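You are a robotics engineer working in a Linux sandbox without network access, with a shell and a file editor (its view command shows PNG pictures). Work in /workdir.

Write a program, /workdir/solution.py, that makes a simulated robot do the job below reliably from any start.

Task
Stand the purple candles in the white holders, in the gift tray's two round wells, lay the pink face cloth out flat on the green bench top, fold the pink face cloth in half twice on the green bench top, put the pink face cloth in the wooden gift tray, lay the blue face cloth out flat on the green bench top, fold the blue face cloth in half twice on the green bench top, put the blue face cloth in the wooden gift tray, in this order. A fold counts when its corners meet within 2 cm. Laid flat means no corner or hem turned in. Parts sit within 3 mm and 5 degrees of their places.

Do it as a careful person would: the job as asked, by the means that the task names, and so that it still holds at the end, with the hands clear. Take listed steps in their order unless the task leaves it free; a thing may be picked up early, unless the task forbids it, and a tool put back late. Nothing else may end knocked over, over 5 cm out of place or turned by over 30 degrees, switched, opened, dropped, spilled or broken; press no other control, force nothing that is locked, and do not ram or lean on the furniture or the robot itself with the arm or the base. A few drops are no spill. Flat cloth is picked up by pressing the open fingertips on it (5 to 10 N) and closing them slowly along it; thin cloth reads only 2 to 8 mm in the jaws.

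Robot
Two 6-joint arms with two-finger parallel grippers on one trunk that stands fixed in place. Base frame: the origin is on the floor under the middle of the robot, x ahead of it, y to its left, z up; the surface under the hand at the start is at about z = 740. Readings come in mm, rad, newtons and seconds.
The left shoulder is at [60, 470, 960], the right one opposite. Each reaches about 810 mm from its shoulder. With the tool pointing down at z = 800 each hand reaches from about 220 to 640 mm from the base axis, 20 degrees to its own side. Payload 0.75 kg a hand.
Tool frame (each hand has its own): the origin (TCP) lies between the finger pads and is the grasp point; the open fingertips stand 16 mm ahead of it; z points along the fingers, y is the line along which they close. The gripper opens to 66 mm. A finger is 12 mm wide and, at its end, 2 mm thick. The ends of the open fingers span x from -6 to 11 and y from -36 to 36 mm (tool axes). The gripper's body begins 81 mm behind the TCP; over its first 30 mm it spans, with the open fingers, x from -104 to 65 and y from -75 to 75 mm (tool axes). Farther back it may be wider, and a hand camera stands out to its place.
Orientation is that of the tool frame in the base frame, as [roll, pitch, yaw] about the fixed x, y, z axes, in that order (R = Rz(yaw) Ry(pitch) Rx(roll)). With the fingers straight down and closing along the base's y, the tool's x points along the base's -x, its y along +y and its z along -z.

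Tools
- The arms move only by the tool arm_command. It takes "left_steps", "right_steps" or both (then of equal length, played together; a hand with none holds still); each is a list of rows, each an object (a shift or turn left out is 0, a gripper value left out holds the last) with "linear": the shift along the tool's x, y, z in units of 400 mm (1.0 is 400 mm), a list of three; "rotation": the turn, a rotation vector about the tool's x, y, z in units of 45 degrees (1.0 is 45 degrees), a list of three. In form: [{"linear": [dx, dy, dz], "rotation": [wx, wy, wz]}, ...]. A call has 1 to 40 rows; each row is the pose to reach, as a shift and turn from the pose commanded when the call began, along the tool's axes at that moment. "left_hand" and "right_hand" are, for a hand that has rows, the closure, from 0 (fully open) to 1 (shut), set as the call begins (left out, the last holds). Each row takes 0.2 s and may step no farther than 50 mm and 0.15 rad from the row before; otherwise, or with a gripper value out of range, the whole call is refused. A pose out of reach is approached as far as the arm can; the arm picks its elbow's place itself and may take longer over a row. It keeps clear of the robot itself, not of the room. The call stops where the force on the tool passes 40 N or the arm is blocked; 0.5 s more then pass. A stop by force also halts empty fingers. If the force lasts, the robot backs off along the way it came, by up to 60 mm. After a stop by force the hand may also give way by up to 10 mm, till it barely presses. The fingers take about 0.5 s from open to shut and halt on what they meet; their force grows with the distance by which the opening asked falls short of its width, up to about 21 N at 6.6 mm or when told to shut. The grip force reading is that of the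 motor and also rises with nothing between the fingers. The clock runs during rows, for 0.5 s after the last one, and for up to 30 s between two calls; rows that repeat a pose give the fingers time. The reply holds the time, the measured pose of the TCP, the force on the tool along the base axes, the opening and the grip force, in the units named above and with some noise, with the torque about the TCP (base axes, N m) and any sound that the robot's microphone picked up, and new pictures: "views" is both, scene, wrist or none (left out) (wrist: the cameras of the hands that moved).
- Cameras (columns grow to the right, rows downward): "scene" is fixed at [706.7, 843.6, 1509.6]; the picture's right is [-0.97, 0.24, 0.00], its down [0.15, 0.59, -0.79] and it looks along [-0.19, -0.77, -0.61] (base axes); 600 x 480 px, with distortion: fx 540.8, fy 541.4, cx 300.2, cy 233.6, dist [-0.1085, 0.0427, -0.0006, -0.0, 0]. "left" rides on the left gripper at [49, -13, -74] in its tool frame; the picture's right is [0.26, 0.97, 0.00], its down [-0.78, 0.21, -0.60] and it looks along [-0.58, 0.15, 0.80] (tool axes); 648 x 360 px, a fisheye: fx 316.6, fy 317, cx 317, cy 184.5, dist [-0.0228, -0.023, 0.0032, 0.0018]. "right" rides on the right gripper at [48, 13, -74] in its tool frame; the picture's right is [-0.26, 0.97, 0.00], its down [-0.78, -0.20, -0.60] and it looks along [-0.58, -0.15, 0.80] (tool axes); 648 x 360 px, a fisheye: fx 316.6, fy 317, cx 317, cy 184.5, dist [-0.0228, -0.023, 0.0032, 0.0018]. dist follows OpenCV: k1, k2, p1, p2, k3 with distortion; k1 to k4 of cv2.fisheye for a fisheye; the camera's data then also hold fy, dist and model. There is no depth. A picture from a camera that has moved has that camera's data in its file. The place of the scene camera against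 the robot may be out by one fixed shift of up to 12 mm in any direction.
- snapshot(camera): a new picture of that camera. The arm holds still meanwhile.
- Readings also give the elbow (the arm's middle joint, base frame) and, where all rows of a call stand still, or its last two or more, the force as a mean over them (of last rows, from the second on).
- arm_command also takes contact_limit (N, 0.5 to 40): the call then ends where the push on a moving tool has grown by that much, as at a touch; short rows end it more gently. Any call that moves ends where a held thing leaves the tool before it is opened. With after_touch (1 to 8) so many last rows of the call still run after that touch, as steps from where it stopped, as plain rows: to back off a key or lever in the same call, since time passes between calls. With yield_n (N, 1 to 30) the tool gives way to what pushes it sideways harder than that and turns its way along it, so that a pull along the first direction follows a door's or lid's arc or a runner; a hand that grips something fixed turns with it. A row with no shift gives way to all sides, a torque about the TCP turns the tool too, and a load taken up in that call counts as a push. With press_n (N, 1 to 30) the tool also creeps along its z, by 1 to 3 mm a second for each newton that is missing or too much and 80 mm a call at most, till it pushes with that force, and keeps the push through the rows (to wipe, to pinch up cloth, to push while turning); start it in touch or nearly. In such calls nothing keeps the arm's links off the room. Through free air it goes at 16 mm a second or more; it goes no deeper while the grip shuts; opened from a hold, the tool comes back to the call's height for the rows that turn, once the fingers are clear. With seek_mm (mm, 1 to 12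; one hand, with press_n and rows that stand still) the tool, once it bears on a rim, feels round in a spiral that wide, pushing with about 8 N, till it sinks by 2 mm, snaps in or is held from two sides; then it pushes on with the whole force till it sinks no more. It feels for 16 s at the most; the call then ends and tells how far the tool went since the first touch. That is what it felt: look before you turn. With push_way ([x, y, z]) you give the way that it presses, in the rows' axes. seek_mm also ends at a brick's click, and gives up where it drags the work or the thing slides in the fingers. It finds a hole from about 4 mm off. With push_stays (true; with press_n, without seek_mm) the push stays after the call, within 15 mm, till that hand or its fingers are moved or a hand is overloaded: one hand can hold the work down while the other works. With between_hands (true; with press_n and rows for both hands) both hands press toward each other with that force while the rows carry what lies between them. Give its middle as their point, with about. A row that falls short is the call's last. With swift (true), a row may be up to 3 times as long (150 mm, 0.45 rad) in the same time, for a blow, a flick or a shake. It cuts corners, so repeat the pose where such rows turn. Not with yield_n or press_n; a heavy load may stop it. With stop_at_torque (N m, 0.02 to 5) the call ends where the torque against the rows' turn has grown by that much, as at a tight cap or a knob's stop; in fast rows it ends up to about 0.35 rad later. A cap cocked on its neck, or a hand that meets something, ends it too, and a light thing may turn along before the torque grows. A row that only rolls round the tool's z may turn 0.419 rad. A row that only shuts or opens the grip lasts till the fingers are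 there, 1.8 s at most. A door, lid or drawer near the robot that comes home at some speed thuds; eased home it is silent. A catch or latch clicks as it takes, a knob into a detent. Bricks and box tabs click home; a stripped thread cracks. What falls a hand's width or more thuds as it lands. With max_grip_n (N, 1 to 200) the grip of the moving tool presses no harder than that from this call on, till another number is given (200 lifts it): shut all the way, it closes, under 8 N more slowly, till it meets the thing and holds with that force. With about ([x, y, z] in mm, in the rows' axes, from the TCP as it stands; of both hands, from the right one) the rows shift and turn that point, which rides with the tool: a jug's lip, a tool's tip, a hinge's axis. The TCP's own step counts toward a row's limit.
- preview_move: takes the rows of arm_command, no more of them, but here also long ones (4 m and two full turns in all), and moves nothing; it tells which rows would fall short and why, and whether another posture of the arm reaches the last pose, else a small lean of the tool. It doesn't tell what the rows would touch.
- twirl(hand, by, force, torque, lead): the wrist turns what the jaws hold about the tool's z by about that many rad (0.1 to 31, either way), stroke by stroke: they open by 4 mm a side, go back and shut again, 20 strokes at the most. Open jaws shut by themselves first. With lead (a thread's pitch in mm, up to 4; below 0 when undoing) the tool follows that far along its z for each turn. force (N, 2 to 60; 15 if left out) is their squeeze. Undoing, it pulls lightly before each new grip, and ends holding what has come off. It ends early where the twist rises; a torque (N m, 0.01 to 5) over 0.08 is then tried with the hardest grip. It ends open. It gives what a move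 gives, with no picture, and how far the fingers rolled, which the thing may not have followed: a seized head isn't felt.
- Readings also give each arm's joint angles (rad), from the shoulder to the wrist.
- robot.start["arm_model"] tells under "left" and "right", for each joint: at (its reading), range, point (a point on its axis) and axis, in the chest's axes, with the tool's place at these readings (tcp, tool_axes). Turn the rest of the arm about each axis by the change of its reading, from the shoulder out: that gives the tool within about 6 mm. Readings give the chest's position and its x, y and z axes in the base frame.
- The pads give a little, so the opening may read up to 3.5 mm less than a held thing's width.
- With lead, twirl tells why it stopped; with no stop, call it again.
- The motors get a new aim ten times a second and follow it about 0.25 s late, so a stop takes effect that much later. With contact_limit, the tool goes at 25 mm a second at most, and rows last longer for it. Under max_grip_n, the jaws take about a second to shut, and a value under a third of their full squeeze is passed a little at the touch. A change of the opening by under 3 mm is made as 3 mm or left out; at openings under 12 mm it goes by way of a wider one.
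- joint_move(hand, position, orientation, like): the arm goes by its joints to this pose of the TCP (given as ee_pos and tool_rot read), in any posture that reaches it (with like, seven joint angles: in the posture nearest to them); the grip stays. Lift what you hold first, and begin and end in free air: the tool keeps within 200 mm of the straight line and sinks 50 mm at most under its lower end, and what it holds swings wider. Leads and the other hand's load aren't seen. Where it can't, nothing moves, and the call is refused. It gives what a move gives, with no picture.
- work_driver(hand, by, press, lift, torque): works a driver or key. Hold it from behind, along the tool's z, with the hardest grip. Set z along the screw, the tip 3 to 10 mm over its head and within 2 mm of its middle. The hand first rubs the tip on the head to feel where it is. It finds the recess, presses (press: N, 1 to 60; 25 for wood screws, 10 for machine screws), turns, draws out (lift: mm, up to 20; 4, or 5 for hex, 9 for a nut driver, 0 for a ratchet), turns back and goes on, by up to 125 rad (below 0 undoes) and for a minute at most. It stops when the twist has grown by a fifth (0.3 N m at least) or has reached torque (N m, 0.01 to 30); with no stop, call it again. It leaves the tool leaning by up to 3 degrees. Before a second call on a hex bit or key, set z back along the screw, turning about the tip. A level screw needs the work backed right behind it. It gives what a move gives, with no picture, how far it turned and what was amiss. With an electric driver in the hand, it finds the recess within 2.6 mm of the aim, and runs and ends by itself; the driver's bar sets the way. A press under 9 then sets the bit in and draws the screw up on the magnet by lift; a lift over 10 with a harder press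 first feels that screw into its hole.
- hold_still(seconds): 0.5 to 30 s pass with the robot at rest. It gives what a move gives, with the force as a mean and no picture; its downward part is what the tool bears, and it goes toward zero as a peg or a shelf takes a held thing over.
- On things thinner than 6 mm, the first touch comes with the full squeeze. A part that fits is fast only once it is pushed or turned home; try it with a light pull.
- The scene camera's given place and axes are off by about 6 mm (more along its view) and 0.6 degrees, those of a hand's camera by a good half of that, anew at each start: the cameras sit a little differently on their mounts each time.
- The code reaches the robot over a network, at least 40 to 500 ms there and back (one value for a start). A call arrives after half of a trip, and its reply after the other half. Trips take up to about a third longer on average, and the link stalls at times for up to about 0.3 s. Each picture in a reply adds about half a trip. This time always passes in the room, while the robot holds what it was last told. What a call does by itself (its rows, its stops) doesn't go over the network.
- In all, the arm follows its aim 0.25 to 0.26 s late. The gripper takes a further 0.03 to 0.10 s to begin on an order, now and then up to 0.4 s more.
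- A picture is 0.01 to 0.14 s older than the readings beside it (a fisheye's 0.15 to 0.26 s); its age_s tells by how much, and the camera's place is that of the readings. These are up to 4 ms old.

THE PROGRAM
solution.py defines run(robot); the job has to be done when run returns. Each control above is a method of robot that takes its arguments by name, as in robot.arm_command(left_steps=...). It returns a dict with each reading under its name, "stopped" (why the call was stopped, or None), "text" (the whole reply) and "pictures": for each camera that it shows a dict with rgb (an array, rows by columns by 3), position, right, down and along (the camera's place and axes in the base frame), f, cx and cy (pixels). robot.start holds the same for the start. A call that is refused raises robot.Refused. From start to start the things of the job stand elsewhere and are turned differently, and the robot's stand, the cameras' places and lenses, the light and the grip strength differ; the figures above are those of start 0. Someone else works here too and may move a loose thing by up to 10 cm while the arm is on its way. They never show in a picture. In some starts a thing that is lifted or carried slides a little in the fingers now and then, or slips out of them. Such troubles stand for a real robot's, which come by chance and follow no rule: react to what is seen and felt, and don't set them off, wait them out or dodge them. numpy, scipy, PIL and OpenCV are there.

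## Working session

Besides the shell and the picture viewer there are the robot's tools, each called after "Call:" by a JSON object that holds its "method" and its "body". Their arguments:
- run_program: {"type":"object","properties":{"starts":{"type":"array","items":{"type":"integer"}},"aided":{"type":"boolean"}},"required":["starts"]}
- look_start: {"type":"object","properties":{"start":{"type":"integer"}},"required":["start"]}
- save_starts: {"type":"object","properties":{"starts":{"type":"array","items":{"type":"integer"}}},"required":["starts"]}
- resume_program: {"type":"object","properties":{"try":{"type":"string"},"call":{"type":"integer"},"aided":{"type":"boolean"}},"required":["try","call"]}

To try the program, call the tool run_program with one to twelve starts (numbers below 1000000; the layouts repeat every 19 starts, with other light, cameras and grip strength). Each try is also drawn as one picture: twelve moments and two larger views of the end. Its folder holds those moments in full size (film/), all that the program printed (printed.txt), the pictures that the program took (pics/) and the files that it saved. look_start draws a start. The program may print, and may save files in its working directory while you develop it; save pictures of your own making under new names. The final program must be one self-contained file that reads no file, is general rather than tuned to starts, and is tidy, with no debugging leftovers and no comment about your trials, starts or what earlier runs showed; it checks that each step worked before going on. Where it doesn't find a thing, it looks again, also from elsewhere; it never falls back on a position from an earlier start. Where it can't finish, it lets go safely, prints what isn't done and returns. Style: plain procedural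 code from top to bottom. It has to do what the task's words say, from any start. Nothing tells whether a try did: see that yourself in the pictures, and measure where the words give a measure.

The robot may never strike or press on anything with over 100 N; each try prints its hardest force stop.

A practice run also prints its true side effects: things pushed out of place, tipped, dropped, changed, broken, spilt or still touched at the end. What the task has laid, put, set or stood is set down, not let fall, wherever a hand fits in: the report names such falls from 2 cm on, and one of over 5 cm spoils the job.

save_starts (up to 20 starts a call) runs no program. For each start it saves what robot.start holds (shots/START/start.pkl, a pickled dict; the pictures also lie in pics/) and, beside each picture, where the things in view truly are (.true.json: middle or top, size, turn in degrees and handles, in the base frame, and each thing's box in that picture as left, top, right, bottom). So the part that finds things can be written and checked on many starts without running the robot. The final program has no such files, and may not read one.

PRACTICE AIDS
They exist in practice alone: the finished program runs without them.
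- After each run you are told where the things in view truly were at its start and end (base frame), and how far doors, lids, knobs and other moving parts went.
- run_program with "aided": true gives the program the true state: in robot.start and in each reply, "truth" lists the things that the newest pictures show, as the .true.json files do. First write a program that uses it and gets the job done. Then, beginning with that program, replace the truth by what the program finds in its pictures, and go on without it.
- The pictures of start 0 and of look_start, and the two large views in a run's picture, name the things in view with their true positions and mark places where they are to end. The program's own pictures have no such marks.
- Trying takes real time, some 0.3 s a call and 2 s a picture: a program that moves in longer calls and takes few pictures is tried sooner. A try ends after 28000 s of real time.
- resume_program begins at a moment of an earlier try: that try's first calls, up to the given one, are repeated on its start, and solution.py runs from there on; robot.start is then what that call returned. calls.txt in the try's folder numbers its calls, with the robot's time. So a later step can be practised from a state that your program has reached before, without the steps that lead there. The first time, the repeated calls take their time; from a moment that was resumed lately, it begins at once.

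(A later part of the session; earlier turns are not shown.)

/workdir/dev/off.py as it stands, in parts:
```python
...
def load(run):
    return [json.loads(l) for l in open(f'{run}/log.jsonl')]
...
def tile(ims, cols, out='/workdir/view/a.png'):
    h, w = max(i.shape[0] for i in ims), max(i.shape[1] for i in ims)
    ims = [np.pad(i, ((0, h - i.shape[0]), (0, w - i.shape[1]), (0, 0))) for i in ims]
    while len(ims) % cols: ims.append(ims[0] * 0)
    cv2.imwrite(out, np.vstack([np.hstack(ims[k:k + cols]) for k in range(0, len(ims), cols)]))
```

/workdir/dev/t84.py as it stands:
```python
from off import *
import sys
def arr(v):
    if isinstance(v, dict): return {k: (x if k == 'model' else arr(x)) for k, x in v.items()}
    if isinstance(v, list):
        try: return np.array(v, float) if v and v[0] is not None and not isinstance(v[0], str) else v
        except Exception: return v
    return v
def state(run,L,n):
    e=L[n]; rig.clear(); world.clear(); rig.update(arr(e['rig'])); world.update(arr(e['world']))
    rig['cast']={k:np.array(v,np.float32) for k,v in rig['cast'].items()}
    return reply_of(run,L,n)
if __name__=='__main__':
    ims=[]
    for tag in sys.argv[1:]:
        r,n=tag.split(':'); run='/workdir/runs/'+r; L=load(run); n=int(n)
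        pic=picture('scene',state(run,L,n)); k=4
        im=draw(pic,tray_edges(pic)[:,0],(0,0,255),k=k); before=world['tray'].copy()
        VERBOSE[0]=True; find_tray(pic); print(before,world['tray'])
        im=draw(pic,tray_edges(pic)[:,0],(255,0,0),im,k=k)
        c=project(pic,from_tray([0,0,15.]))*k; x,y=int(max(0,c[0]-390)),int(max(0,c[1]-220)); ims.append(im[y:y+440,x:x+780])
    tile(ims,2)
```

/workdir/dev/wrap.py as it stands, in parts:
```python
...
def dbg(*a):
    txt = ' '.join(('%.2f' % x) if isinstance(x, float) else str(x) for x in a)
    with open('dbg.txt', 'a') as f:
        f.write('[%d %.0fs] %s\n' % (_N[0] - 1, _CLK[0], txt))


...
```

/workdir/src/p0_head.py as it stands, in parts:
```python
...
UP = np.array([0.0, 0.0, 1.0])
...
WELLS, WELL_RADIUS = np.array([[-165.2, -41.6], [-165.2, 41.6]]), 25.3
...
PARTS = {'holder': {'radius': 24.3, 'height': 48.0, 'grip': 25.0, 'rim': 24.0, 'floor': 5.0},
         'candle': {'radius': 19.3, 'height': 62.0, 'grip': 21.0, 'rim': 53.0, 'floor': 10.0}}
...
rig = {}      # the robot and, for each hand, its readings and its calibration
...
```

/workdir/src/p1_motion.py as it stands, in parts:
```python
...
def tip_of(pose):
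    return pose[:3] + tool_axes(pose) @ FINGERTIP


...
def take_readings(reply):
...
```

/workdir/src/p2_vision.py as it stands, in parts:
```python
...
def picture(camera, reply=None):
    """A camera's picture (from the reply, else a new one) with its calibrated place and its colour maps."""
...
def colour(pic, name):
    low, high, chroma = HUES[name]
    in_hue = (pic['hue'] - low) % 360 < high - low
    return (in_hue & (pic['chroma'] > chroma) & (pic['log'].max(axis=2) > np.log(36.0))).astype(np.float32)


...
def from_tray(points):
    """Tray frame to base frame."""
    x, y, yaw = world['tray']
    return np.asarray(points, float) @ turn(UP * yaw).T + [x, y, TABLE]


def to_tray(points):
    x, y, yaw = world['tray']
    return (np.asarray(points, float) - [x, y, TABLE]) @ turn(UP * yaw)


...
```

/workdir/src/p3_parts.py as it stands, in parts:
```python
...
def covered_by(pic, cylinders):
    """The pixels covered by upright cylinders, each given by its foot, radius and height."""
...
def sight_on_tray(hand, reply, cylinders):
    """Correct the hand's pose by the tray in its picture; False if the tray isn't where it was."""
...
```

View /workdir/runs/043_start2/film.png

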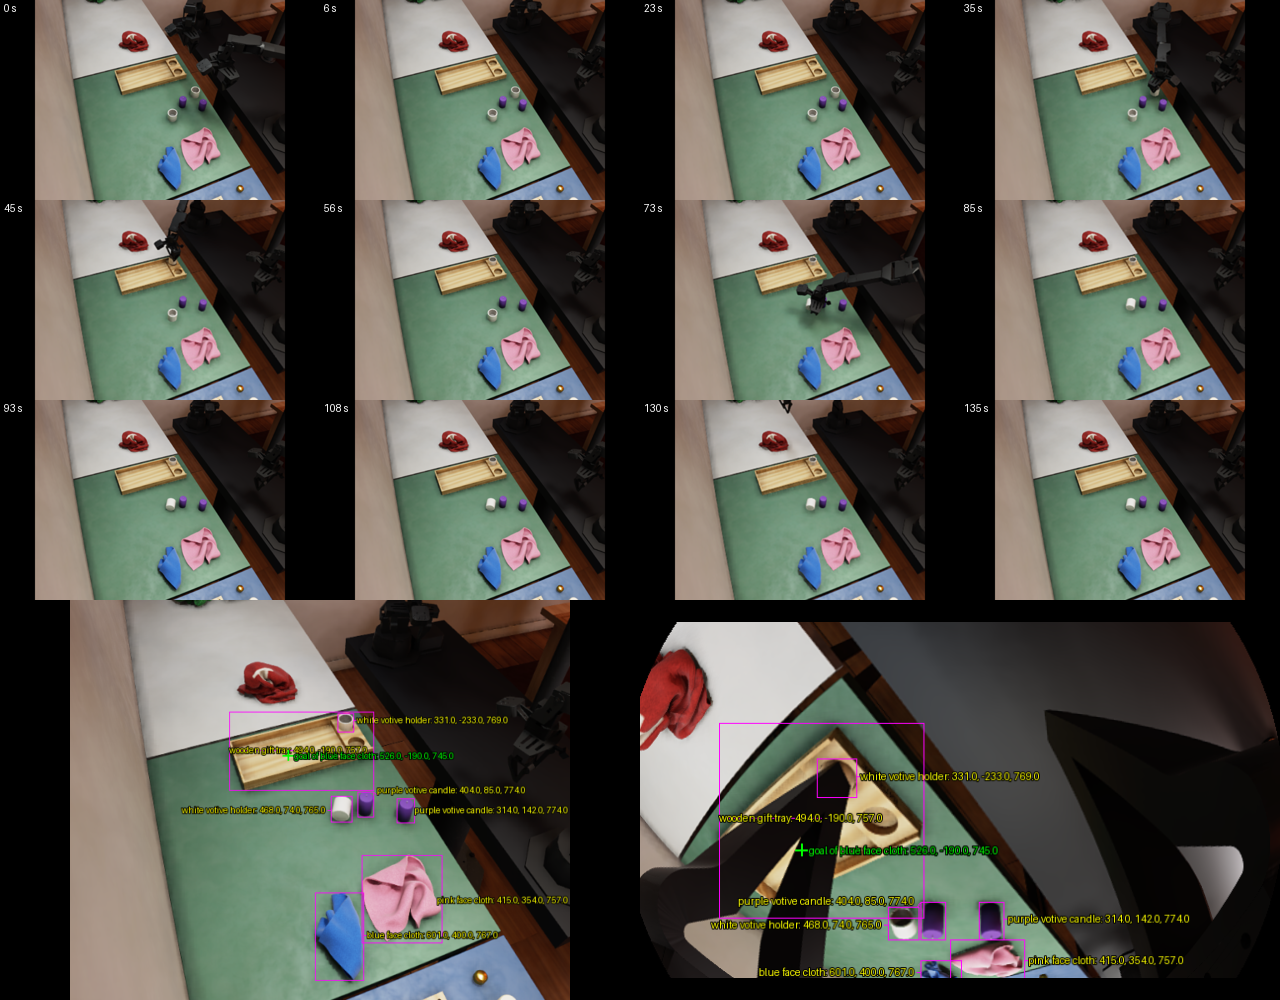

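View /workdir/runs/043_start3/film.png

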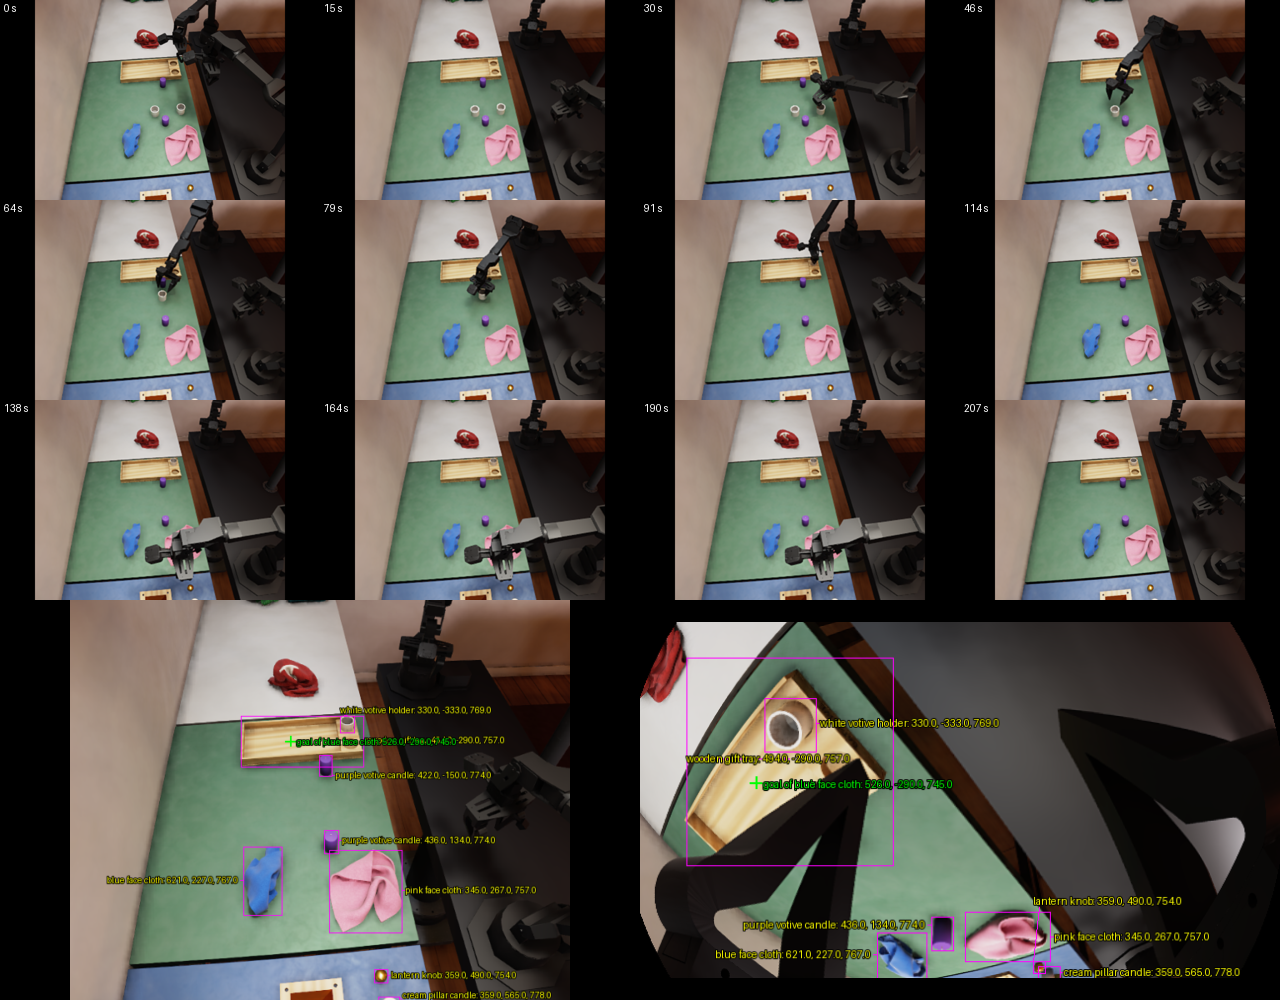

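```bash
cd /workdir; python3 - <<'E'
import json,glob,os
for r,rng,h in (('043_start3',range(9,18),'left'),('043_start2',range(26,36),'left')):
    L=[json.loads(l) for l in open(f'runs/{r}/log.jsonl')]
    for i in rng:
        e=L[i]
        print(i,e['clock'],e[h+'_ee_pos'],e[h+'_tool_rot'],e[h+'_wrist_force'],e[h+'_width'],e[h+'_grip_force'],e['stopped'],list(e['pics']),[ (t['name'][:12],t.get('middle')) for t in e.get('truth',[]) if 'holder' in t['name']])
    print(sorted(os.path.basename(f) for f in glob.glob(f'runs/{r}/n0[0-3]*png')))
E
```

```text
9 28.9 [342.2, 68.0, 867.9] [3.142, 0.23, 2.187] [-6.1, 7.8, 2.2] 66.0 0.1 None [] [('white votive', None), ('white votive', None)]
10 30.4 [341.7, 62.1, 844.6] [3.133, 0.232, 2.189] [-0.6, 1.5, 2.3] 66.0 0.0 None ['left'] [('white votive', None), ('white votive', None)]
11 31.8 [338.7, 64.0, 817.4] [3.134, 0.241, 2.19] [1.4, -1.0, 4.0] 66.0 0.0 None [] [('white votive', None), ('white votive', None)]
12 33.1 [352.0, 55.0, 799.1] [-3.128, 0.3, 2.234] [0.9, 1.4, 18.4] 65.8 0.1 None [] [('white votive', None), ('white votive', None)]
13 34.3 [326.2, 69.8, 757.5] [3.122, 0.175, 2.135] [0.1, -0.5, 3.4] 66.0 0.0 None [] [('white votive', None), ('white votive', None)]
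14 36.1 [325.0, 71.5, 756.1] [3.124, 0.17, 2.131] [-1.1, 0.3, 1.9] 0.0 23.4 None [] [('white votive', None), ('white votive', None)]
15 37.6 [324.4, 71.4, 756.2] [3.119, 0.169, 2.124] [-2.6, 3.6, 2.8] 66.0 0.1 None [] [('white votive', None), ('white votive', None)]
16 41.0 [127.3, 279.6, 1005.2] [3.124, 0.014, 1.928] [3.4, -6.0, 0.2] 66.0 0.0 None ['scene'] [('white votive', None), ('white votive', None)]
17 46.5 [126.6, 281.2, 1004.4] [3.126, 0.009, 1.929] [2.9, -5.8, 2.2] 66.0 0.1 None [] [('white votive', None), ('white votive', None)]
['n000_left.png', 'n000_right.png', 'n000_scene.png', 'n002_scene.png', 'n003_scene.png', 'n004_left.png', 'n006_right.png', 'n007_right.png', 'n008_scene.png', 'n010_left.png', 'n016_scene.png', 'n018_right.png', 'n023_right.png', 'n029_right.png', 'n030_scene.png', 'n032_right.png', 'n036_right.png', 'n039_right.png']
26 61.9 [490.7, 144.4, 845.0] [3.117, 0.232, 2.449] [3.1, -0.9, 4.0] 66.0 0.0 None ['left'] [('white votive', None), ('white votive', None)]
27 63.2 [488.2, 145.4, 818.7] [3.116, 0.231, 2.447] [2.8, -1.1, 4.5] 66.0 0.0 None [] [('white votive', None), ('white votive', None)]
28 64.5 [487.4, 143.7, 777.3] [3.107, 0.223, 2.445] [0.6, -0.1, 3.6] 66.0 0.1 None [] [('white votive', None), ('white votive', None)]
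29 66.0 [487.2, 143.4, 776.9] [3.11, 0.223, 2.445] [-1.7, 1.8, 3.8] 48.1 29.3 None [] [('white votive', None), ('white votive', None)]
30 67.2 [484.6, 144.6, 794.5] [3.11, 0.209, 2.44] [-0.3, -0.1, -7.9] 48.1 28.8 None ['left'] [('white votive', None), ('white votive', None)]
31 69.7 [489.5, 145.4, 862.6] [3.116, 0.241, 2.447] [5.8, -3.8, 0.4] 0.0 21.9 stopped in row 3 (left hand): the held thing left the tool; the commanded pose is now the measured one [] [('white votive', None), ('white votive', None)]
32 72.7 [488.8, 146.7, 811.8] [3.115, 0.236, 2.447] [3.5, -0.9, 4.6] 0.0 22.0 None [] [('white votive', None), ('white votive', None)]
33 74.2 [488.1, 146.5, 810.5] [3.117, 0.232, 2.449] [1.2, -0.4, 3.9] 66.0 0.1 None [] [('white votive', None), ('white votive', None)]
34 75.8 [487.4, 146.9, 864.2] [3.117, 0.227, 2.451] [1.1, 0.0, -7.1] 66.0 0.2 None ['left'] [('white votive', None), ('white votive', None)]
35 79.0 [132.0, 280.5, 1012.8] [3.11, 0.007, 1.846] [2.5, -5.1, 3.2] 66.0 0.0 None ['scene'] [('white votive', None), ('white votive', None)]
['n000_left.png', 'n000_right.png', 'n000_scene.png', 'n002_scene.png', 'n003_scene.png', 'n004_left.png', 'n006_right.png', 'n007_right.png', 'n008_scene.png', 'n010_right.png', 'n014_right.png', 'n017_right.png', 'n018_right.png', 'n020_right.png', 'n023_right.png', 'n024_scene.png', 'n026_left.png', 'n030_left.png', 'n034_left.png', 'n035_scene.png', 'n036_left.png', 'n039_left.png']
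```

```bash
cd /workdir; python3 - <<'E'
import json,glob,os,cv2,numpy as np
L=[json.loads(l) for l in open('runs/043_start3/log.jsonl')]
for i in (8,10,16):
    print(i,[{k:v for k,v in t.items() if k!='box'} for t in L[i].get('truth',[]) if 'holder' in t['name']])
for i in (10,11,12): print(i,np.round(L[i+1]['rig']['left']['pose'],2), L[i+1]['rig']['left']['mount'], np.round(L[i+1]['rig']['left']['nudge'],2))
a=cv2.imread('runs/043_start3/n010_left.png'); b=cv2.imread('runs/043_start2/n034_left.png'); c=cv2.imread('runs/043_start2/n030_left.png'); d=cv2.imread('runs/043_start3/n004_left.png')
cv2.imwrite('view/a.png',np.vstack([np.hstack([a,d]),np.hstack([c,b])]))
E
head -6 runs/043_start3/dbg.txt | cut -c1-220;  head -12 runs/042_start3/dbg.txt | cut -c1-220; grep "pick left" runs/042_start3/dbg.txt
```

```text
8 [{'name': 'white votive holder', 'centre': [339.0, 60.0, 764.0], 'size': [49.0, 49.0, 48.0], 'yaw': 62.0, 'tilt': 0, 'foot_top_z': [740.0, 788.0]}, {'name': 'white votive holder', 'centre': [489.0, 62.0, 764.0], 'size': [49.0, 49.0, 48.0], 'yaw': 76.0, 'tilt': 0, 'foot_top_z': [740.0, 788.0]}]
10 [{'name': 'white votive holder', 'centre': [339.0, 60.0, 764.0], 'size': [49.0, 49.0, 48.0], 'yaw': 62.0, 'tilt': 0, 'foot_top_z': [740.0, 788.0]}, {'name': 'white votive holder', 'centre': [489.0, 62.0, 764.0], 'size': [49.0, 49.0, 48.0], 'yaw': 76.0, 'tilt': 0, 'foot_top_z': [740.0, 788.0]}]
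16 [{'name': 'white votive holder', 'centre': [299.0, 39.0, 25.0], 'size': [49.0, 49.0, 48.0], 'yaw': -154.0, 'tilt': 90, 'foot_top_z': [-5.0, 54.0]}, {'name': 'white votive holder', 'centre': [489.0, 62.0, 764.0], 'size': [49.0, 49.0, 48.0], 'yaw': 76.0, 'tilt': 0, 'foot_top_z': [740.0, 788.0]}]
[2 4s] bench 143 [ 0.2 -0.2  0. ] [ 2.7 -4.3 -8.2]
[3 6s] tray [116, 165] [ 487.5 -304.2    0. ]
[4 11s] look_at_tray left 126 [0.5 0.  1.1] [ 7.7 15.5 -4.6] [ 1.6  0.3 -0.3]
[6 18s] look_at_tray right 170 [-2.3 -2.1  4.2] [ 8.7 14.   0.3] [-4.  -1.7  0.3]
[7 21s] quiet sight 102 [0.2 0.3 0.8] [-0.8  3.3  0.5]
[7 21s] calibrated [-0.2 -0.2 -0.  -0.   0.8 -0.4 -1.4] [-1.4  1.  -0.1] [-1.2  0.1  0.   0.1  3.6  0.2  1.3] [ 1.5 -1.9  0.1  7.6 14.8 -0. ] cost 9.7
[2 4s] bench 143 [ 0.2 -0.2  0. ] [ 2.7 -4.3 -8.2]
[3 6s] tray [171, 115] [ 487.5 -304.4    0. ]
[4 11s] look_at_tray left 124 [ 0.3 -0.1  1.2] [ 7.7 14.8 -5.6] [1.4 0.5 0. ]
[6 18s] look_at_tray right 182 [-2.4 -2.2  4.3] [ 8.7 14.4 -0.1] [-4.  -1.7  0.3]
[7 21s] quiet sight 108 [0.3 0.4 0.7] [-1.   3.2  0.8]
[7 21s] calibrated [-0.2 -0.3  0.  -0.1  0.8 -0.2 -1.4] [-1.   1.3 -0.1] [-1.2  0.   0.   0.1  3.6  0.3  1.3] [ 1.9 -2.1 -0.   7.5 14.7 -0. ] cost 10.5
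[8 25s] tray [172, 172] [ 495.  -289.6    0. ]
[8 25s] quiet holder [491.1  65.9] 0.78406274
[8 25s] quiet holder [341.1  63.9] 0.78220326
[8 25s] quiet candle [439.1 139.9] 0.8616004
[8 25s] quiet candle [ 423.1 -146.1] 0.8354842
[8 25s] parts scene [('holder', array([491.1,  65.9])), ('holder', array([341.1,  63.9])), ('candle', array([439.1, 139.9])), ('candle', array([ 423.1, -146.1]))]
[10 30s] pick left holder expected [341.1  63.9] seen [340.1  60.9] [339.8  61.6 789.5]
[100 201s] pick left candle expected [439.1 139.9] seen [437.1 135.9] [438.3 134.2 799.8]Traceback (most recent call last):
  File "<stdin>", line 5, in <module>
KeyError: 'rig'
```

View /workdir/view/a.png

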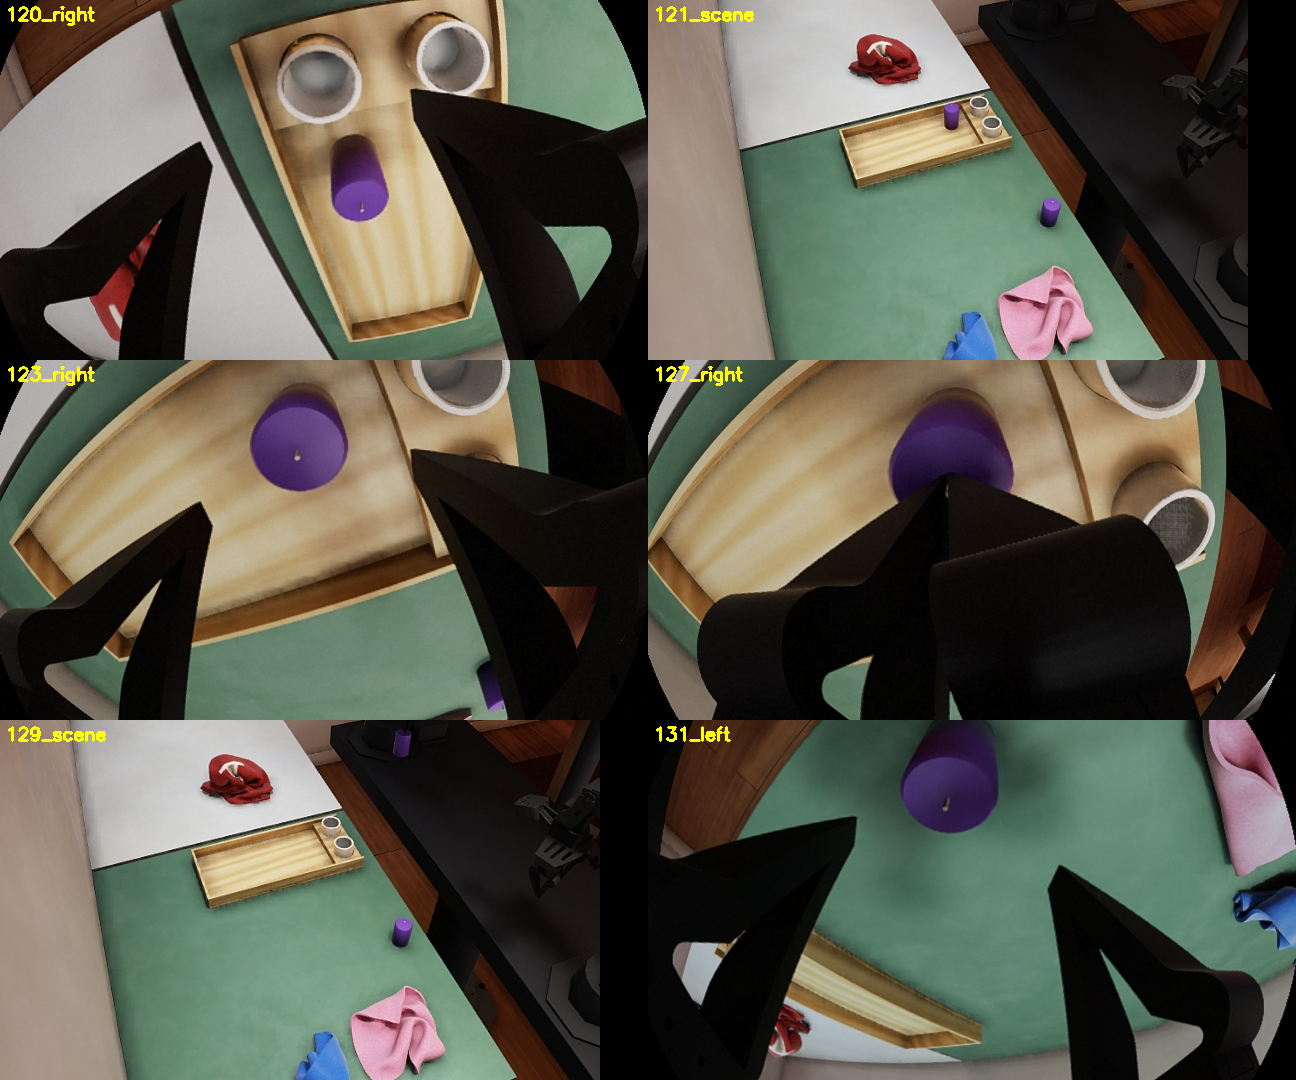

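```bash
cd /workdir; cat > dev/t110.py <<'E'
import json,glob,os,re,numpy as np
tot=0; picks=0; slipruns=set(); errs=[]
for r in sorted(glob.glob('runs/0[0-9][0-9]_start*')):
    f=r+'/dbg.txt'
    if not os.path.exists(f): continue
    T=open(f).read().split('CANDLES DONE')[0].splitlines()
    n=sum(' pick ' in l for l in T)
    if not n: continue
    tot+=1; picks+=n
    for i,l in enumerate(T):
        if 'left the tool' in l:
            prev=[x for x in T[:i] if ' pick ' in x]
            if not prev: continue
            nxt=[x for x in T[i:] if 'parts scene' in x][:1]
            print(r[5:],l[:40],'|',prev[-1][:75],'|',re.sub(r'array|[\[\]() ]','',nxt[0])[:110] if nxt else '')
            slipruns.add(r)
print(tot,picks,len(slipruns))
E
python3 dev/t110.py
```

```text
005_start1 [141 372s] STOPPED stopped in row 1 (rig | [135 365s] pick right holder expected [408.  -22.7] seen [411.  -29.7] [411 | 
005_start10 [139 344s] STOPPED stopped in row 1 (rig | [103 229s] pick right candle expected [410.9 -51.5] seen [408.9 -52.5] [407 | 
029_start15 [44 83s] STOPPED stopped in row 3 (right | [38 75s] pick right holder expected [333.3  19.7] seen [335.3  22.7] [335.4 | 
036_start138 [14 35s] STOPPED stopped in row 2 (right | [9 28s] pick right holder expected [ 415.3 -147.5] seen [ 413.3 -148.5] [ 4 | 
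036_start138 [15 36s] STOPPED stopped in row 1 (right | [9 28s] pick right holder expected [ 415.3 -147.5] seen [ 413.3 -148.5] [ 4 | 
036_start36 [101 186s] STOPPED stopped in row 3 (rig | [96 179s] pick right candle expected [429.1 -54.7] seen [430.1 -56.7] [432. | 
037_start30 [114 199s] STOPPED stopped in row 5 (rig | [107 190s] pick right holder expected [332.  -22.5] seen [333.  -20.5] [331 | 
038_start34 [84 152s] STOPPED stopped in row 3 (left | [78 144s] pick left candle expected [512.3 155.1] seen [511.3 152.1] [513.3 | 
042_start2 [105 211s] STOPPED stopped in row 2 (rig | [101 205s] pick right candle expected [ 410.  -225.9] seen [ 411.  -222.9]  | 106214spartsscene'candle',320.,148.1
042_start2 [127 253s] STOPPED stopped in row 3 (rig | [122 245s] pick right candle expected [316.   20.1] seen [315.   18.1] [315 | 129260spartsscene'candle',320.,16.1
043_start2 [31 70s] STOPPED stopped in row 3 (left  | [26 62s] pick left holder expected [495.4 145.3] seen [491.4 144.3] [490.9  | 3579spartsscene'candle',409.4,87.3,'candle',319.4,147.3
119 903 9
```

```bash
cd /workdir; for r in 029_start15 036_start138 036_start36 037_start30 038_start34; do echo == $r; grep -A7 "left the tool" runs/$r/dbg.txt | head -9 | cut -c1-170; tail -3 runs/$r/printed.txt | cut -c1-150; done; python3 - <<'E'
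import json,glob,os,numpy as np
# descents onto a part: how far off the hand was before the grip
errs=[]
for r in sorted(glob.glob('runs/0[34][0-9]_start*')):
    if not os.path.exists(r+'/log.jsonl'): continue
    L=[json.loads(l) for l in open(r+'/log.jsonl')]
    for l in open(r+'/dbg.txt').read().split('CANDLES DONE')[0].splitlines():
        if ' pick ' in l and 'expected' in l:
            n=int(l[1:].split()[0]); h=l.split()[3]
            if n+2<len(L) and not L[n+1]['pics']:
                errs.append((L[n+2][h+'_wrist_force'][2],L[n+1][h+'_wrist_force'][2],r,n))
errs.sort(); print(len(errs)); print(errs[-6:]); d=np.array([e[0]-e[1] for e in errs]); print(np.percentile(d,[1,50,95,99]))
E
```

```text
== 029_start15
[44 83s] STOPPED stopped in row 3 (right hand): the held thing left the tool; the commanded pose is now the measured one
[45 87s] tray [173] [ 496.5 -291.9    0. ] 0.09 1.44
[45 87s] quiet candle [511.3 147.7] 0.8032361
[45 87s] quiet candle [399.3 -64.3] 0.77513677
[45 87s] parts [('candle', array([511.3, 147.7])), ('candle', array([399.3, -64.3]))]
[46 89s] tray [172] [ 496.5 -291.8    0. ] 0.10 1.35
[46 89s] quiet candle [511.3 147.7] 0.8215219
[46 89s] quiet candle [399.3 -64.3] 0.7606747
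<run_path>.GiveUp: a holder could not be stood in its place

real 168 s
== 036_start138
[14 35s] STOPPED stopped in row 2 (right hand): the held thing left the tool; the commanded pose is now the measured one
[15 36s] STOPPED stopped in row 1 (right hand): the held thing left the tool; the commanded pose is now the measured one
[16 39s] tray [169, 173] [ 494.5 -291.3   -0. ]
[16 39s] quiet holder [ 403.3 -139.5] 0.92286396
[16 39s] quiet holder [309.3  32.5] 0.8439573
[16 39s] quiet candle [311.3 130.5] 0.8638822
[16 39s] quiet candle [377.3 128.5] 0.8588084
[16 39s] parts [('holder', array([ 403.3, -139.5])), ('holder', array([309.3,  32.5])), ('candle', array([311.3, 130.5])), ('candle', array([377.3, 128.5]))]
[16 39s] stand holder 0 right [ 403.3 -139.5] 0.77 0.00
real 2450 s
== 036_start36
[101 186s] STOPPED stopped in row 3 (right hand): the held thing left the tool; the commanded pose is now the measured one
[102 189s] tray [96, 96] [ 499.2 -289.3    0. ]
[102 189s] quiet candle [435.1 -58.7] 0.8617249
[102 189s] parts [('candle', array([435.1, -58.7]))]
[102 189s] stand candle 1 right [435.1 -58.7] 0.83 0.00
[104 196s] quiet candle [437.1 -60.7] 0.9616628
[104 196s] pick right candle expected [435.1 -58.7] seen [437.1 -60.7] [438.9 -59.5 796.7] 67
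[108 200s] held candle 49 [ 2.3  0.2 -9.7] [-1.3  0.4] top [439.  -59.5 817.3] [1.3 1.7]
real 2608 s
== 037_start30
[114 199s] STOPPED stopped in row 5 (right hand): the held thing left the tool; the commanded pose is now the measured one
[115 202s] tray [192, 193] [ 504.5 -285.4    0. ]
[115 202s] quiet holder [ 356.  -107.9] 0.69325805
[115 202s] quiet holder [472.  -41.9] 0.63360685
[115 202s] quiet candle [416.   82.1] 0.83472085
[115 202s] quiet candle [486.   90.1] 0.8280517
[115 202s] parts [('holder', array([ 356. , -107.9])), ('holder', array([472. , -41.9])), ('candle', array([416. ,  82.1])), ('candle', array([486. ,  90.1]))]
[115 202s] stand holder 0 right [ 356.  -107.9] 0.89 0.00
<run_path>.GiveUp: a holder could not be stood in its place

real 467 s
== 038_start34
[84 152s] STOPPED stopped in row 3 (left hand): the held thing left the tool; the commanded pose is now the measured one
[85 156s] tray [122, 123] [ 499.8 -289.3    0. ]
[85 156s] quiet candle [508.3 155.1] 0.80126244
[85 156s] parts [('candle', array([508.3, 155.1]))]
[85 156s] stand candle 1 left [508.3 155.1] 0.19 0.25
[87 163s] quiet candle [506.3 148.1] 0.8964911
[87 163s] pick left candle expected [508.3 155.1] seen [506.3 148.1] [507.2 149.  800.5] 36
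[92 169s] held candle 30 1 [-3.7  2.  -4.6] [-14.  -0.] top [505.6 150.3 818.1] [ 0.5 -0.1]
real 3347 s
620
[(5.3, 3.7, 'runs/038_start34', 46), (5.6, 3.8, 'runs/043_start1', 128), (5.6, 4.2, 'runs/039_start209', 69), (5.8, 2.6, 'runs/036_start143', 55), (5.8, 4.1, 'runs/031_start31', 43), (18.4, 4.0, 'runs/043_start3', 10)]
[-1.881  0.3    6.7    8.281]
```

```bash
cd /workdir; sed -n '/SLIP candle/,$p' runs/043_start1/dbg.txt | head -24 | cut -c1-170; ls runs/043_start1/n1[1-5]*png | xargs -n1 basename | tr '\n' ' '; python3 - <<'E'
import cv2,numpy as np,glob,json
L=[json.loads(l) for l in open('runs/043_start1/log.jsonl')]
fs=sorted(glob.glob('runs/043_start1/n1[2-5]*_right.png'))
fs=[f for f in fs if int(f.split('/n')[1][:3]) in (124,125,128,132,135,138,141,147,153)][:8]
ims=[]
for f in fs:
    im=cv2.imread(f); n=int(f.split('/n')[1][:3]); cv2.putText(im,f[-14:],(5,20),0,0.6,(0,255,255),2); ims.append(im)
    print(n,[(t['centre'],t['tilt']) for t in L[n].get('truth',[]) if 'votive' in t['name']])
while len(ims)%2: ims.append(ims[0]*0)
cv2.imwrite('view/a.png',np.vstack([np.hstack(ims[k:k+2]) for k in range(0,len(ims),2)]))
E
```

```text
[112 189s] SLIP candle 1 in
[115 194s] held candle 51 1 [ 2.5 -0.8 -9.9] [-1.1 -1.3] top [ 327.3 -248.   865.6] [ 1.  -0.6]
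[115 194s] quiet sight 62 [-0.2  0.   0.2] [ 4.1 -0.5 -0.1]
[115 194s] mouth [15, 10, 5, 12, 9, 11, 11, 4, 3] [-2.3 -0.1  0. ] foot [-4.8  0.6 10.6]
[120 201s] STOPPED stopped in row 1 (right hand): the force on the tool changed by as much as was asked; the commanded pose now l
[123 205s] tray [119, 119] [ 496.3 -291.3   -0. ]
[124 207s] quiet sight 105 [-0.2  0.2 -0.1] [3.4 1.5 0.2]
[124 207s] seated candle 0.52
[124 207s] quiet candle [ 316.3 -266.1] 0.7957531
[125 211s] tray [119, 115] [ 496.3 -290.    -0. ]
[125 211s] quiet candle [ 286.5 -328.7] 0.7238489
[125 211s] quiet candle [ 306.5 -284.7] 0.72260547
[125 211s] parts scene [('candle', array([ 316.3, -266.1])), ('candle', array([ 286.5, -328.7])), ('candle', array([ 306.5, -284.7]))]
[125 211s] stand candle 1 right [ 306.5 -284.7] 1.44 0.00
[127 216s] quiet candle [ 317.5 -249.7] 0.7687669
[127 216s] pick right candle expected [ 306.5 -284.7] seen [ 317.5 -249.7] [ 315.6 -253.3  827.2]
[128 217s] quiet candle [ 315.6 -258.3] 0.8658697
[128 217s] pick right candle expected [ 315.6 -253.3] seen [ 315.6 -258.3] [ 314.2 -254.8  821.4]
[132 222s] held candle 11 1 [ 3.6  0.  -5.3] [-0.1 -0. ] top [ 315.1 -256.   846.6] [ 0.5 -3.2]
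[135 228s] held candle 11 1 [ 3.6  0.  -5.3] [-0.1 -0. ] top [ 329.2 -248.3  873.4] [0.4 0.7]
[135 228s] quiet sight 61 [-0.1  0.   0.4] [-5.8  1.  -0.2]
[135 228s] mouth [10, 14, 13, 16, 12, 16, 11, 10, 10] [-4.2 -1.1  0. ] foot [ 8.6 -1.  15.7]
[136 230s] held candle 14 1 [ 3.6  0.  -5.3] [-0.1 -0. ] top [ 326.6 -247.   863.7] [0.3 0.8]
[136 230s] quiet sight 69 [-0.1 -0.1  0. ] [ 1.2 -0.2 -0.8]
n112_right.png n115_right.png n118_right.png n122_right.png n123_right.png n124_right.png n125_scene.png n127_right.png n128_right.png n132_right.png n135_right.png n136_right.png n138_right.png n141_right.png n142_right.png n147_right.png n148_right.png n153_right.png 124 [([332.0, -246.0, 769.0], 0), ([333.0, -331.0, 785.0], 0), ([332.0, -331.0, 769.0], 0), ([321.0, -254.0, 816.0], 33)]
128 [([332.0, -246.0, 769.0], 0), ([333.0, -331.0, 785.0], 0), ([332.0, -331.0, 769.0], 0), ([321.0, -254.0, 816.0], 33)]
132 [([323.0, -246.0, 773.0], 11), ([328.0, -331.0, 785.0], 0), ([327.0, -331.0, 769.0], 0), ([315.0, -252.0, 844.0], 21)]
135 [([323.0, -246.0, 773.0], 11), ([328.0, -331.0, 785.0], 0), ([327.0, -331.0, 769.0], 0), ([332.0, -246.0, 870.0], 21)]
138 [([323.0, -246.0, 773.0], 11), ([328.0, -331.0, 785.0], 0), ([327.0, -331.0, 769.0], 0), ([320.0, -244.0, 846.0], 22)]
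141 [([326.0, -246.0, 769.0], 0), ([328.0, -331.0, 785.0], 0), ([327.0, -331.0, 769.0], 0), ([316.0, -243.0, 817.0], 24)]
147 [([338.0, -244.0, 769.0], 0), ([339.0, -328.0, 785.0], 0), ([338.0, -328.0, 769.0], 0), ([328.0, -240.0, 816.0], 24)]
153 [([338.0, -244.0, 769.0], 0), ([339.0, -328.0, 785.0], 0), ([338.0, -328.0, 769.0], 0), ([328.0, -240.0, 816.0], 24)]
```

View /workdir/view/a.png

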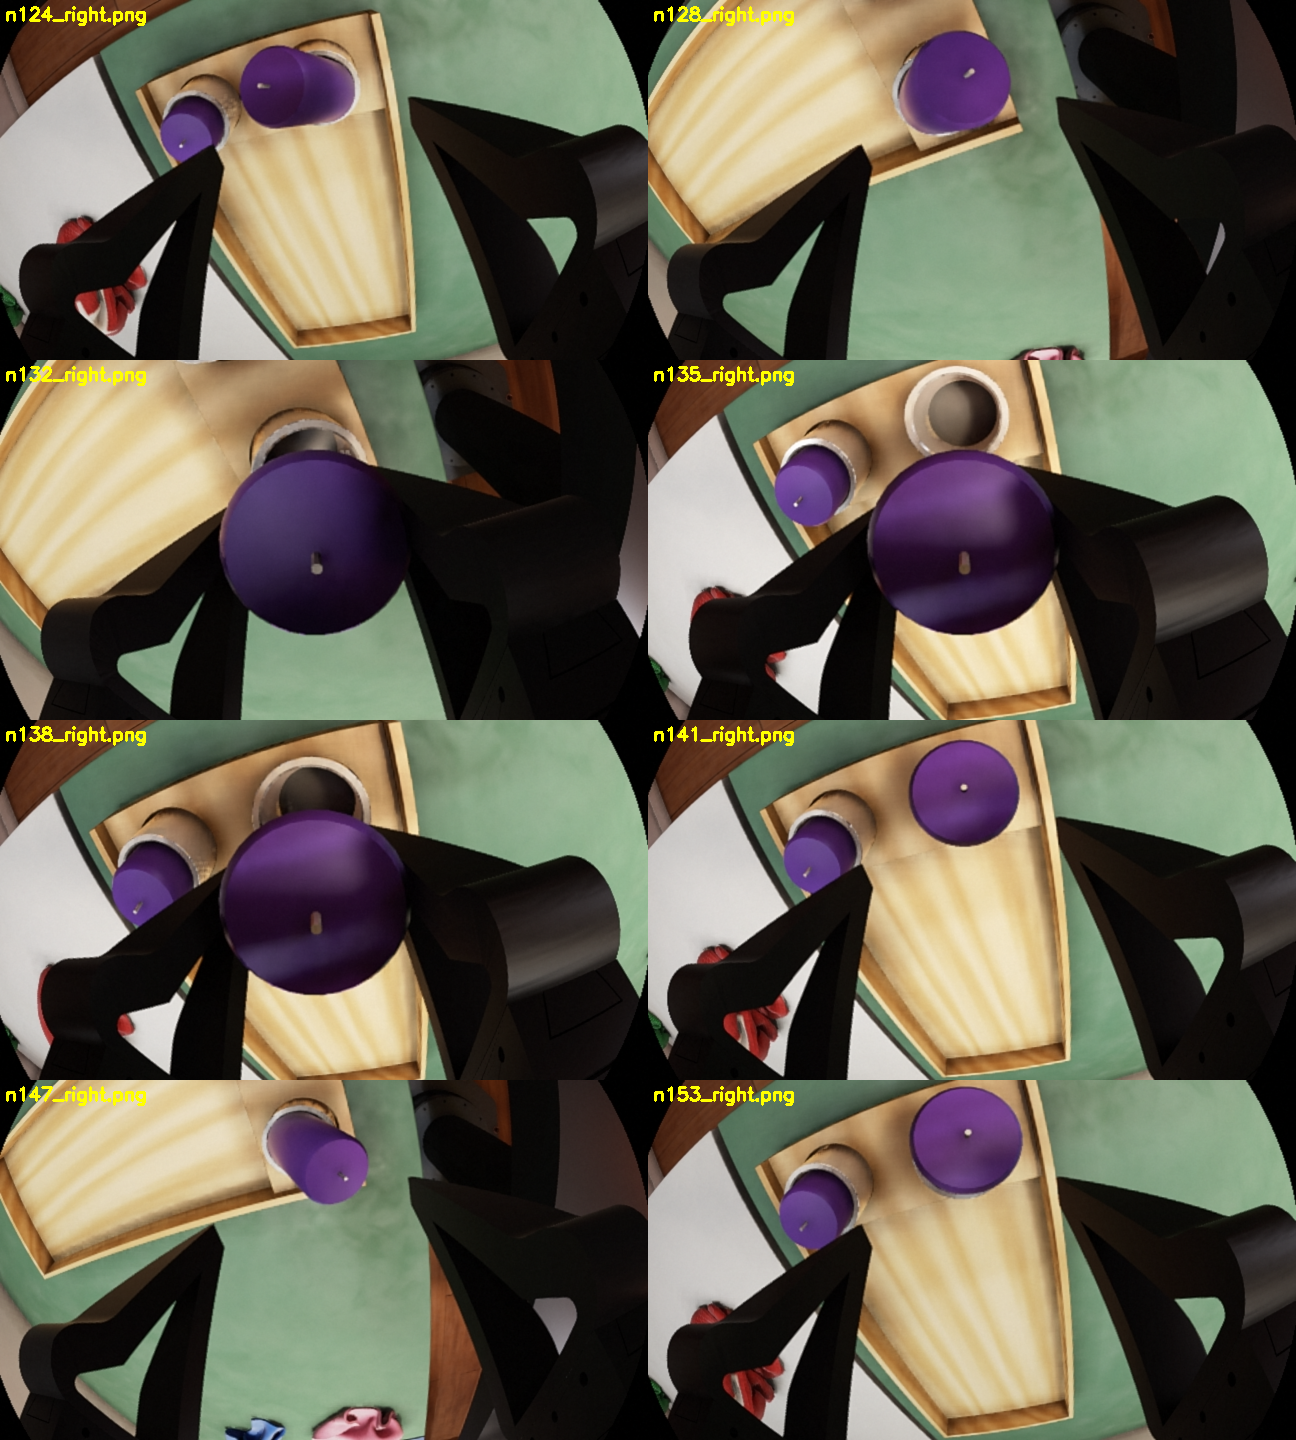

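```bash
cd /workdir; python3 - <<'E'
import glob,re,numpy as np
v=[];st=[]
for f in sorted(glob.glob('runs/0[34][0-9]_start*/dbg.txt')):
    T=open(f).read()
    if int(f[5:8])<36: continue
    v+=[(float(x),f[5:-8]) for x in re.findall(r'seated candle ([0-9.]+)',T)]
    st+=[(k,f[5:-8]) for k in re.findall(r'STRAIGHTEN (\w+)',T)]
v.sort(); print(len(v),[x for x in v if x[0]<0.72]); print(st)
E
```

```text
163 [(0.0, '042_start1'), (0.0, '042_start1'), (0.0, '042_start1'), (0.0, '042_start1'), (0.0, '042_start2'), (0.0, '042_start2'), (0.0, '042_start3'), (0.0, '042_start4'), (0.0, '042_start6'), (0.0, '042_start7'), (0.0, '043_start0'), (0.0, '043_start6'), (0.45, '039_start209'), (0.46, '039_start209'), (0.48, '043_start1'), (0.48, '043_start1'), (0.52, '043_start1'), (0.52, '043_start1'), (0.53, '043_start1'), (0.54, '042_start1'), (0.69, '040_start307')]
[('candle', '042_start1'), ('candle', '042_start1'), ('candle', '043_start1'), ('candle', '043_start1')]
```

```bash
cd /workdir; grep "seated candle" runs/039_start209/dbg.txt runs/040_start307/dbg.txt; cat > dev/t111.py <<'E'
from t84 import *
import re
from multiprocessing import Pool
def one(a):
    r,n,val=a; L=load(r)
    if 'rig' not in L[n]: return None
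    rep=state(r,L,n); take_readings(rep); kind='candle'; hand='right'
    tip=to_tray(tip_of(rig[hand]['pose'])); well=WELLS[int(tip[1]>0)]
    foot = from_tray(np.r_[well, PARTS[kind]['floor']]); radius, height = PARTS[kind]['radius'], PARTS[kind]['height']
    sight_on_tray(hand, rep, [(foot + UP * 19.0, WELL_RADIUS, height - 19.0)])
    pic=picture(hand,rep); rim=43.0
    expected = covered_by(pic, [(foot + UP * rim, radius, height - rim)]) & ~pic['dark']
    seen = (colour(pic, 'purple') > 0) & covered_by(pic, [(foot + UP * rim, 1.6 * radius, height - 15.0)])
    im=pic['rgb'][:,:,::-1].copy(); im[expected&~seen]=(0,0,255); im[seen&~expected]=(0,255,255)
    return r[-12:],n,val,round((expected&seen).sum()/max(1,expected.sum()),2),round((seen&~expected).sum()/max(1,expected.sum()),2),im
if __name__=='__main__':
    jobs=[]
    for f in sorted(glob.glob('/workdir/runs/0[34][0-9]_start*/dbg.txt')):
        if int(f[14:17])<39: continue
        jobs+=[(f[:-8],int(n),float(x)) for n,x in re.findall(r'\[(\d+) \d+s\] seated candle ([0-9.]+)',open(f).read()) if float(x)>0]
    with Pool(2) as p: R=[x for x in p.map(one,jobs) if x]
    R.sort(key=lambda x:x[2])
    for x in R[:14]: print(x[:5])
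    A=np.array([x[3:5] for x in R[9:]]); print(np.percentile(A,[0,5,50,95,100],axis=0))
    tile([x[5] for x in R[:4]],2)
E
cd dev; time timeout 200 python3 t111.py
```

```text
runs/039_start209/dbg.txt:[65 130s] seated candle 0.46
runs/039_start209/dbg.txt:[66 132s] seated candle 0.45
runs/040_start307/dbg.txt:[102 190s] seated candle 0.84
runs/040_start307/dbg.txt:[132 242s] seated candle 0.69
('039_start209', 66, 0.45, np.float64(0.6), np.float64(0.33))
('039_start209', 65, 0.46, np.float64(0.61), np.float64(0.33))
('s/043_start1', 147, 0.48, np.float64(0.8), np.float64(0.66))
('s/043_start1', 148, 0.48, np.float64(0.74), np.float64(0.54))
('s/043_start1', 124, 0.52, np.float64(0.77), np.float64(0.48))
('s/043_start1', 141, 0.52, np.float64(0.81), np.float64(0.55))
('s/043_start1', 142, 0.53, np.float64(0.78), np.float64(0.47))
('s/042_start1', 82, 0.54, np.float64(0.84), np.float64(0.54))
('040_start307', 132, 0.69, np.float64(0.78), np.float64(0.12))
('039_start200', 119, 0.73, np.float64(0.81), np.float64(0.1))
('040_start317', 100, 0.74, np.float64(0.82), np.float64(0.1))
('040_start315', 93, 0.77, np.float64(0.83), np.float64(0.08))
('040_start313', 171, 0.78, np.float64(0.83), np.float64(0.07))
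('s/042_start6', 130, 0.78, np.float64(0.83), np.float64(0.07))
[[0.81 0.  ]
 [0.83 0.  ]
 [0.86 0.03]
 [0.9  0.07]
 [0.94 0.1 ]]
real	0m18.947s
user	0m33.136s
sys	0m0.783s
```

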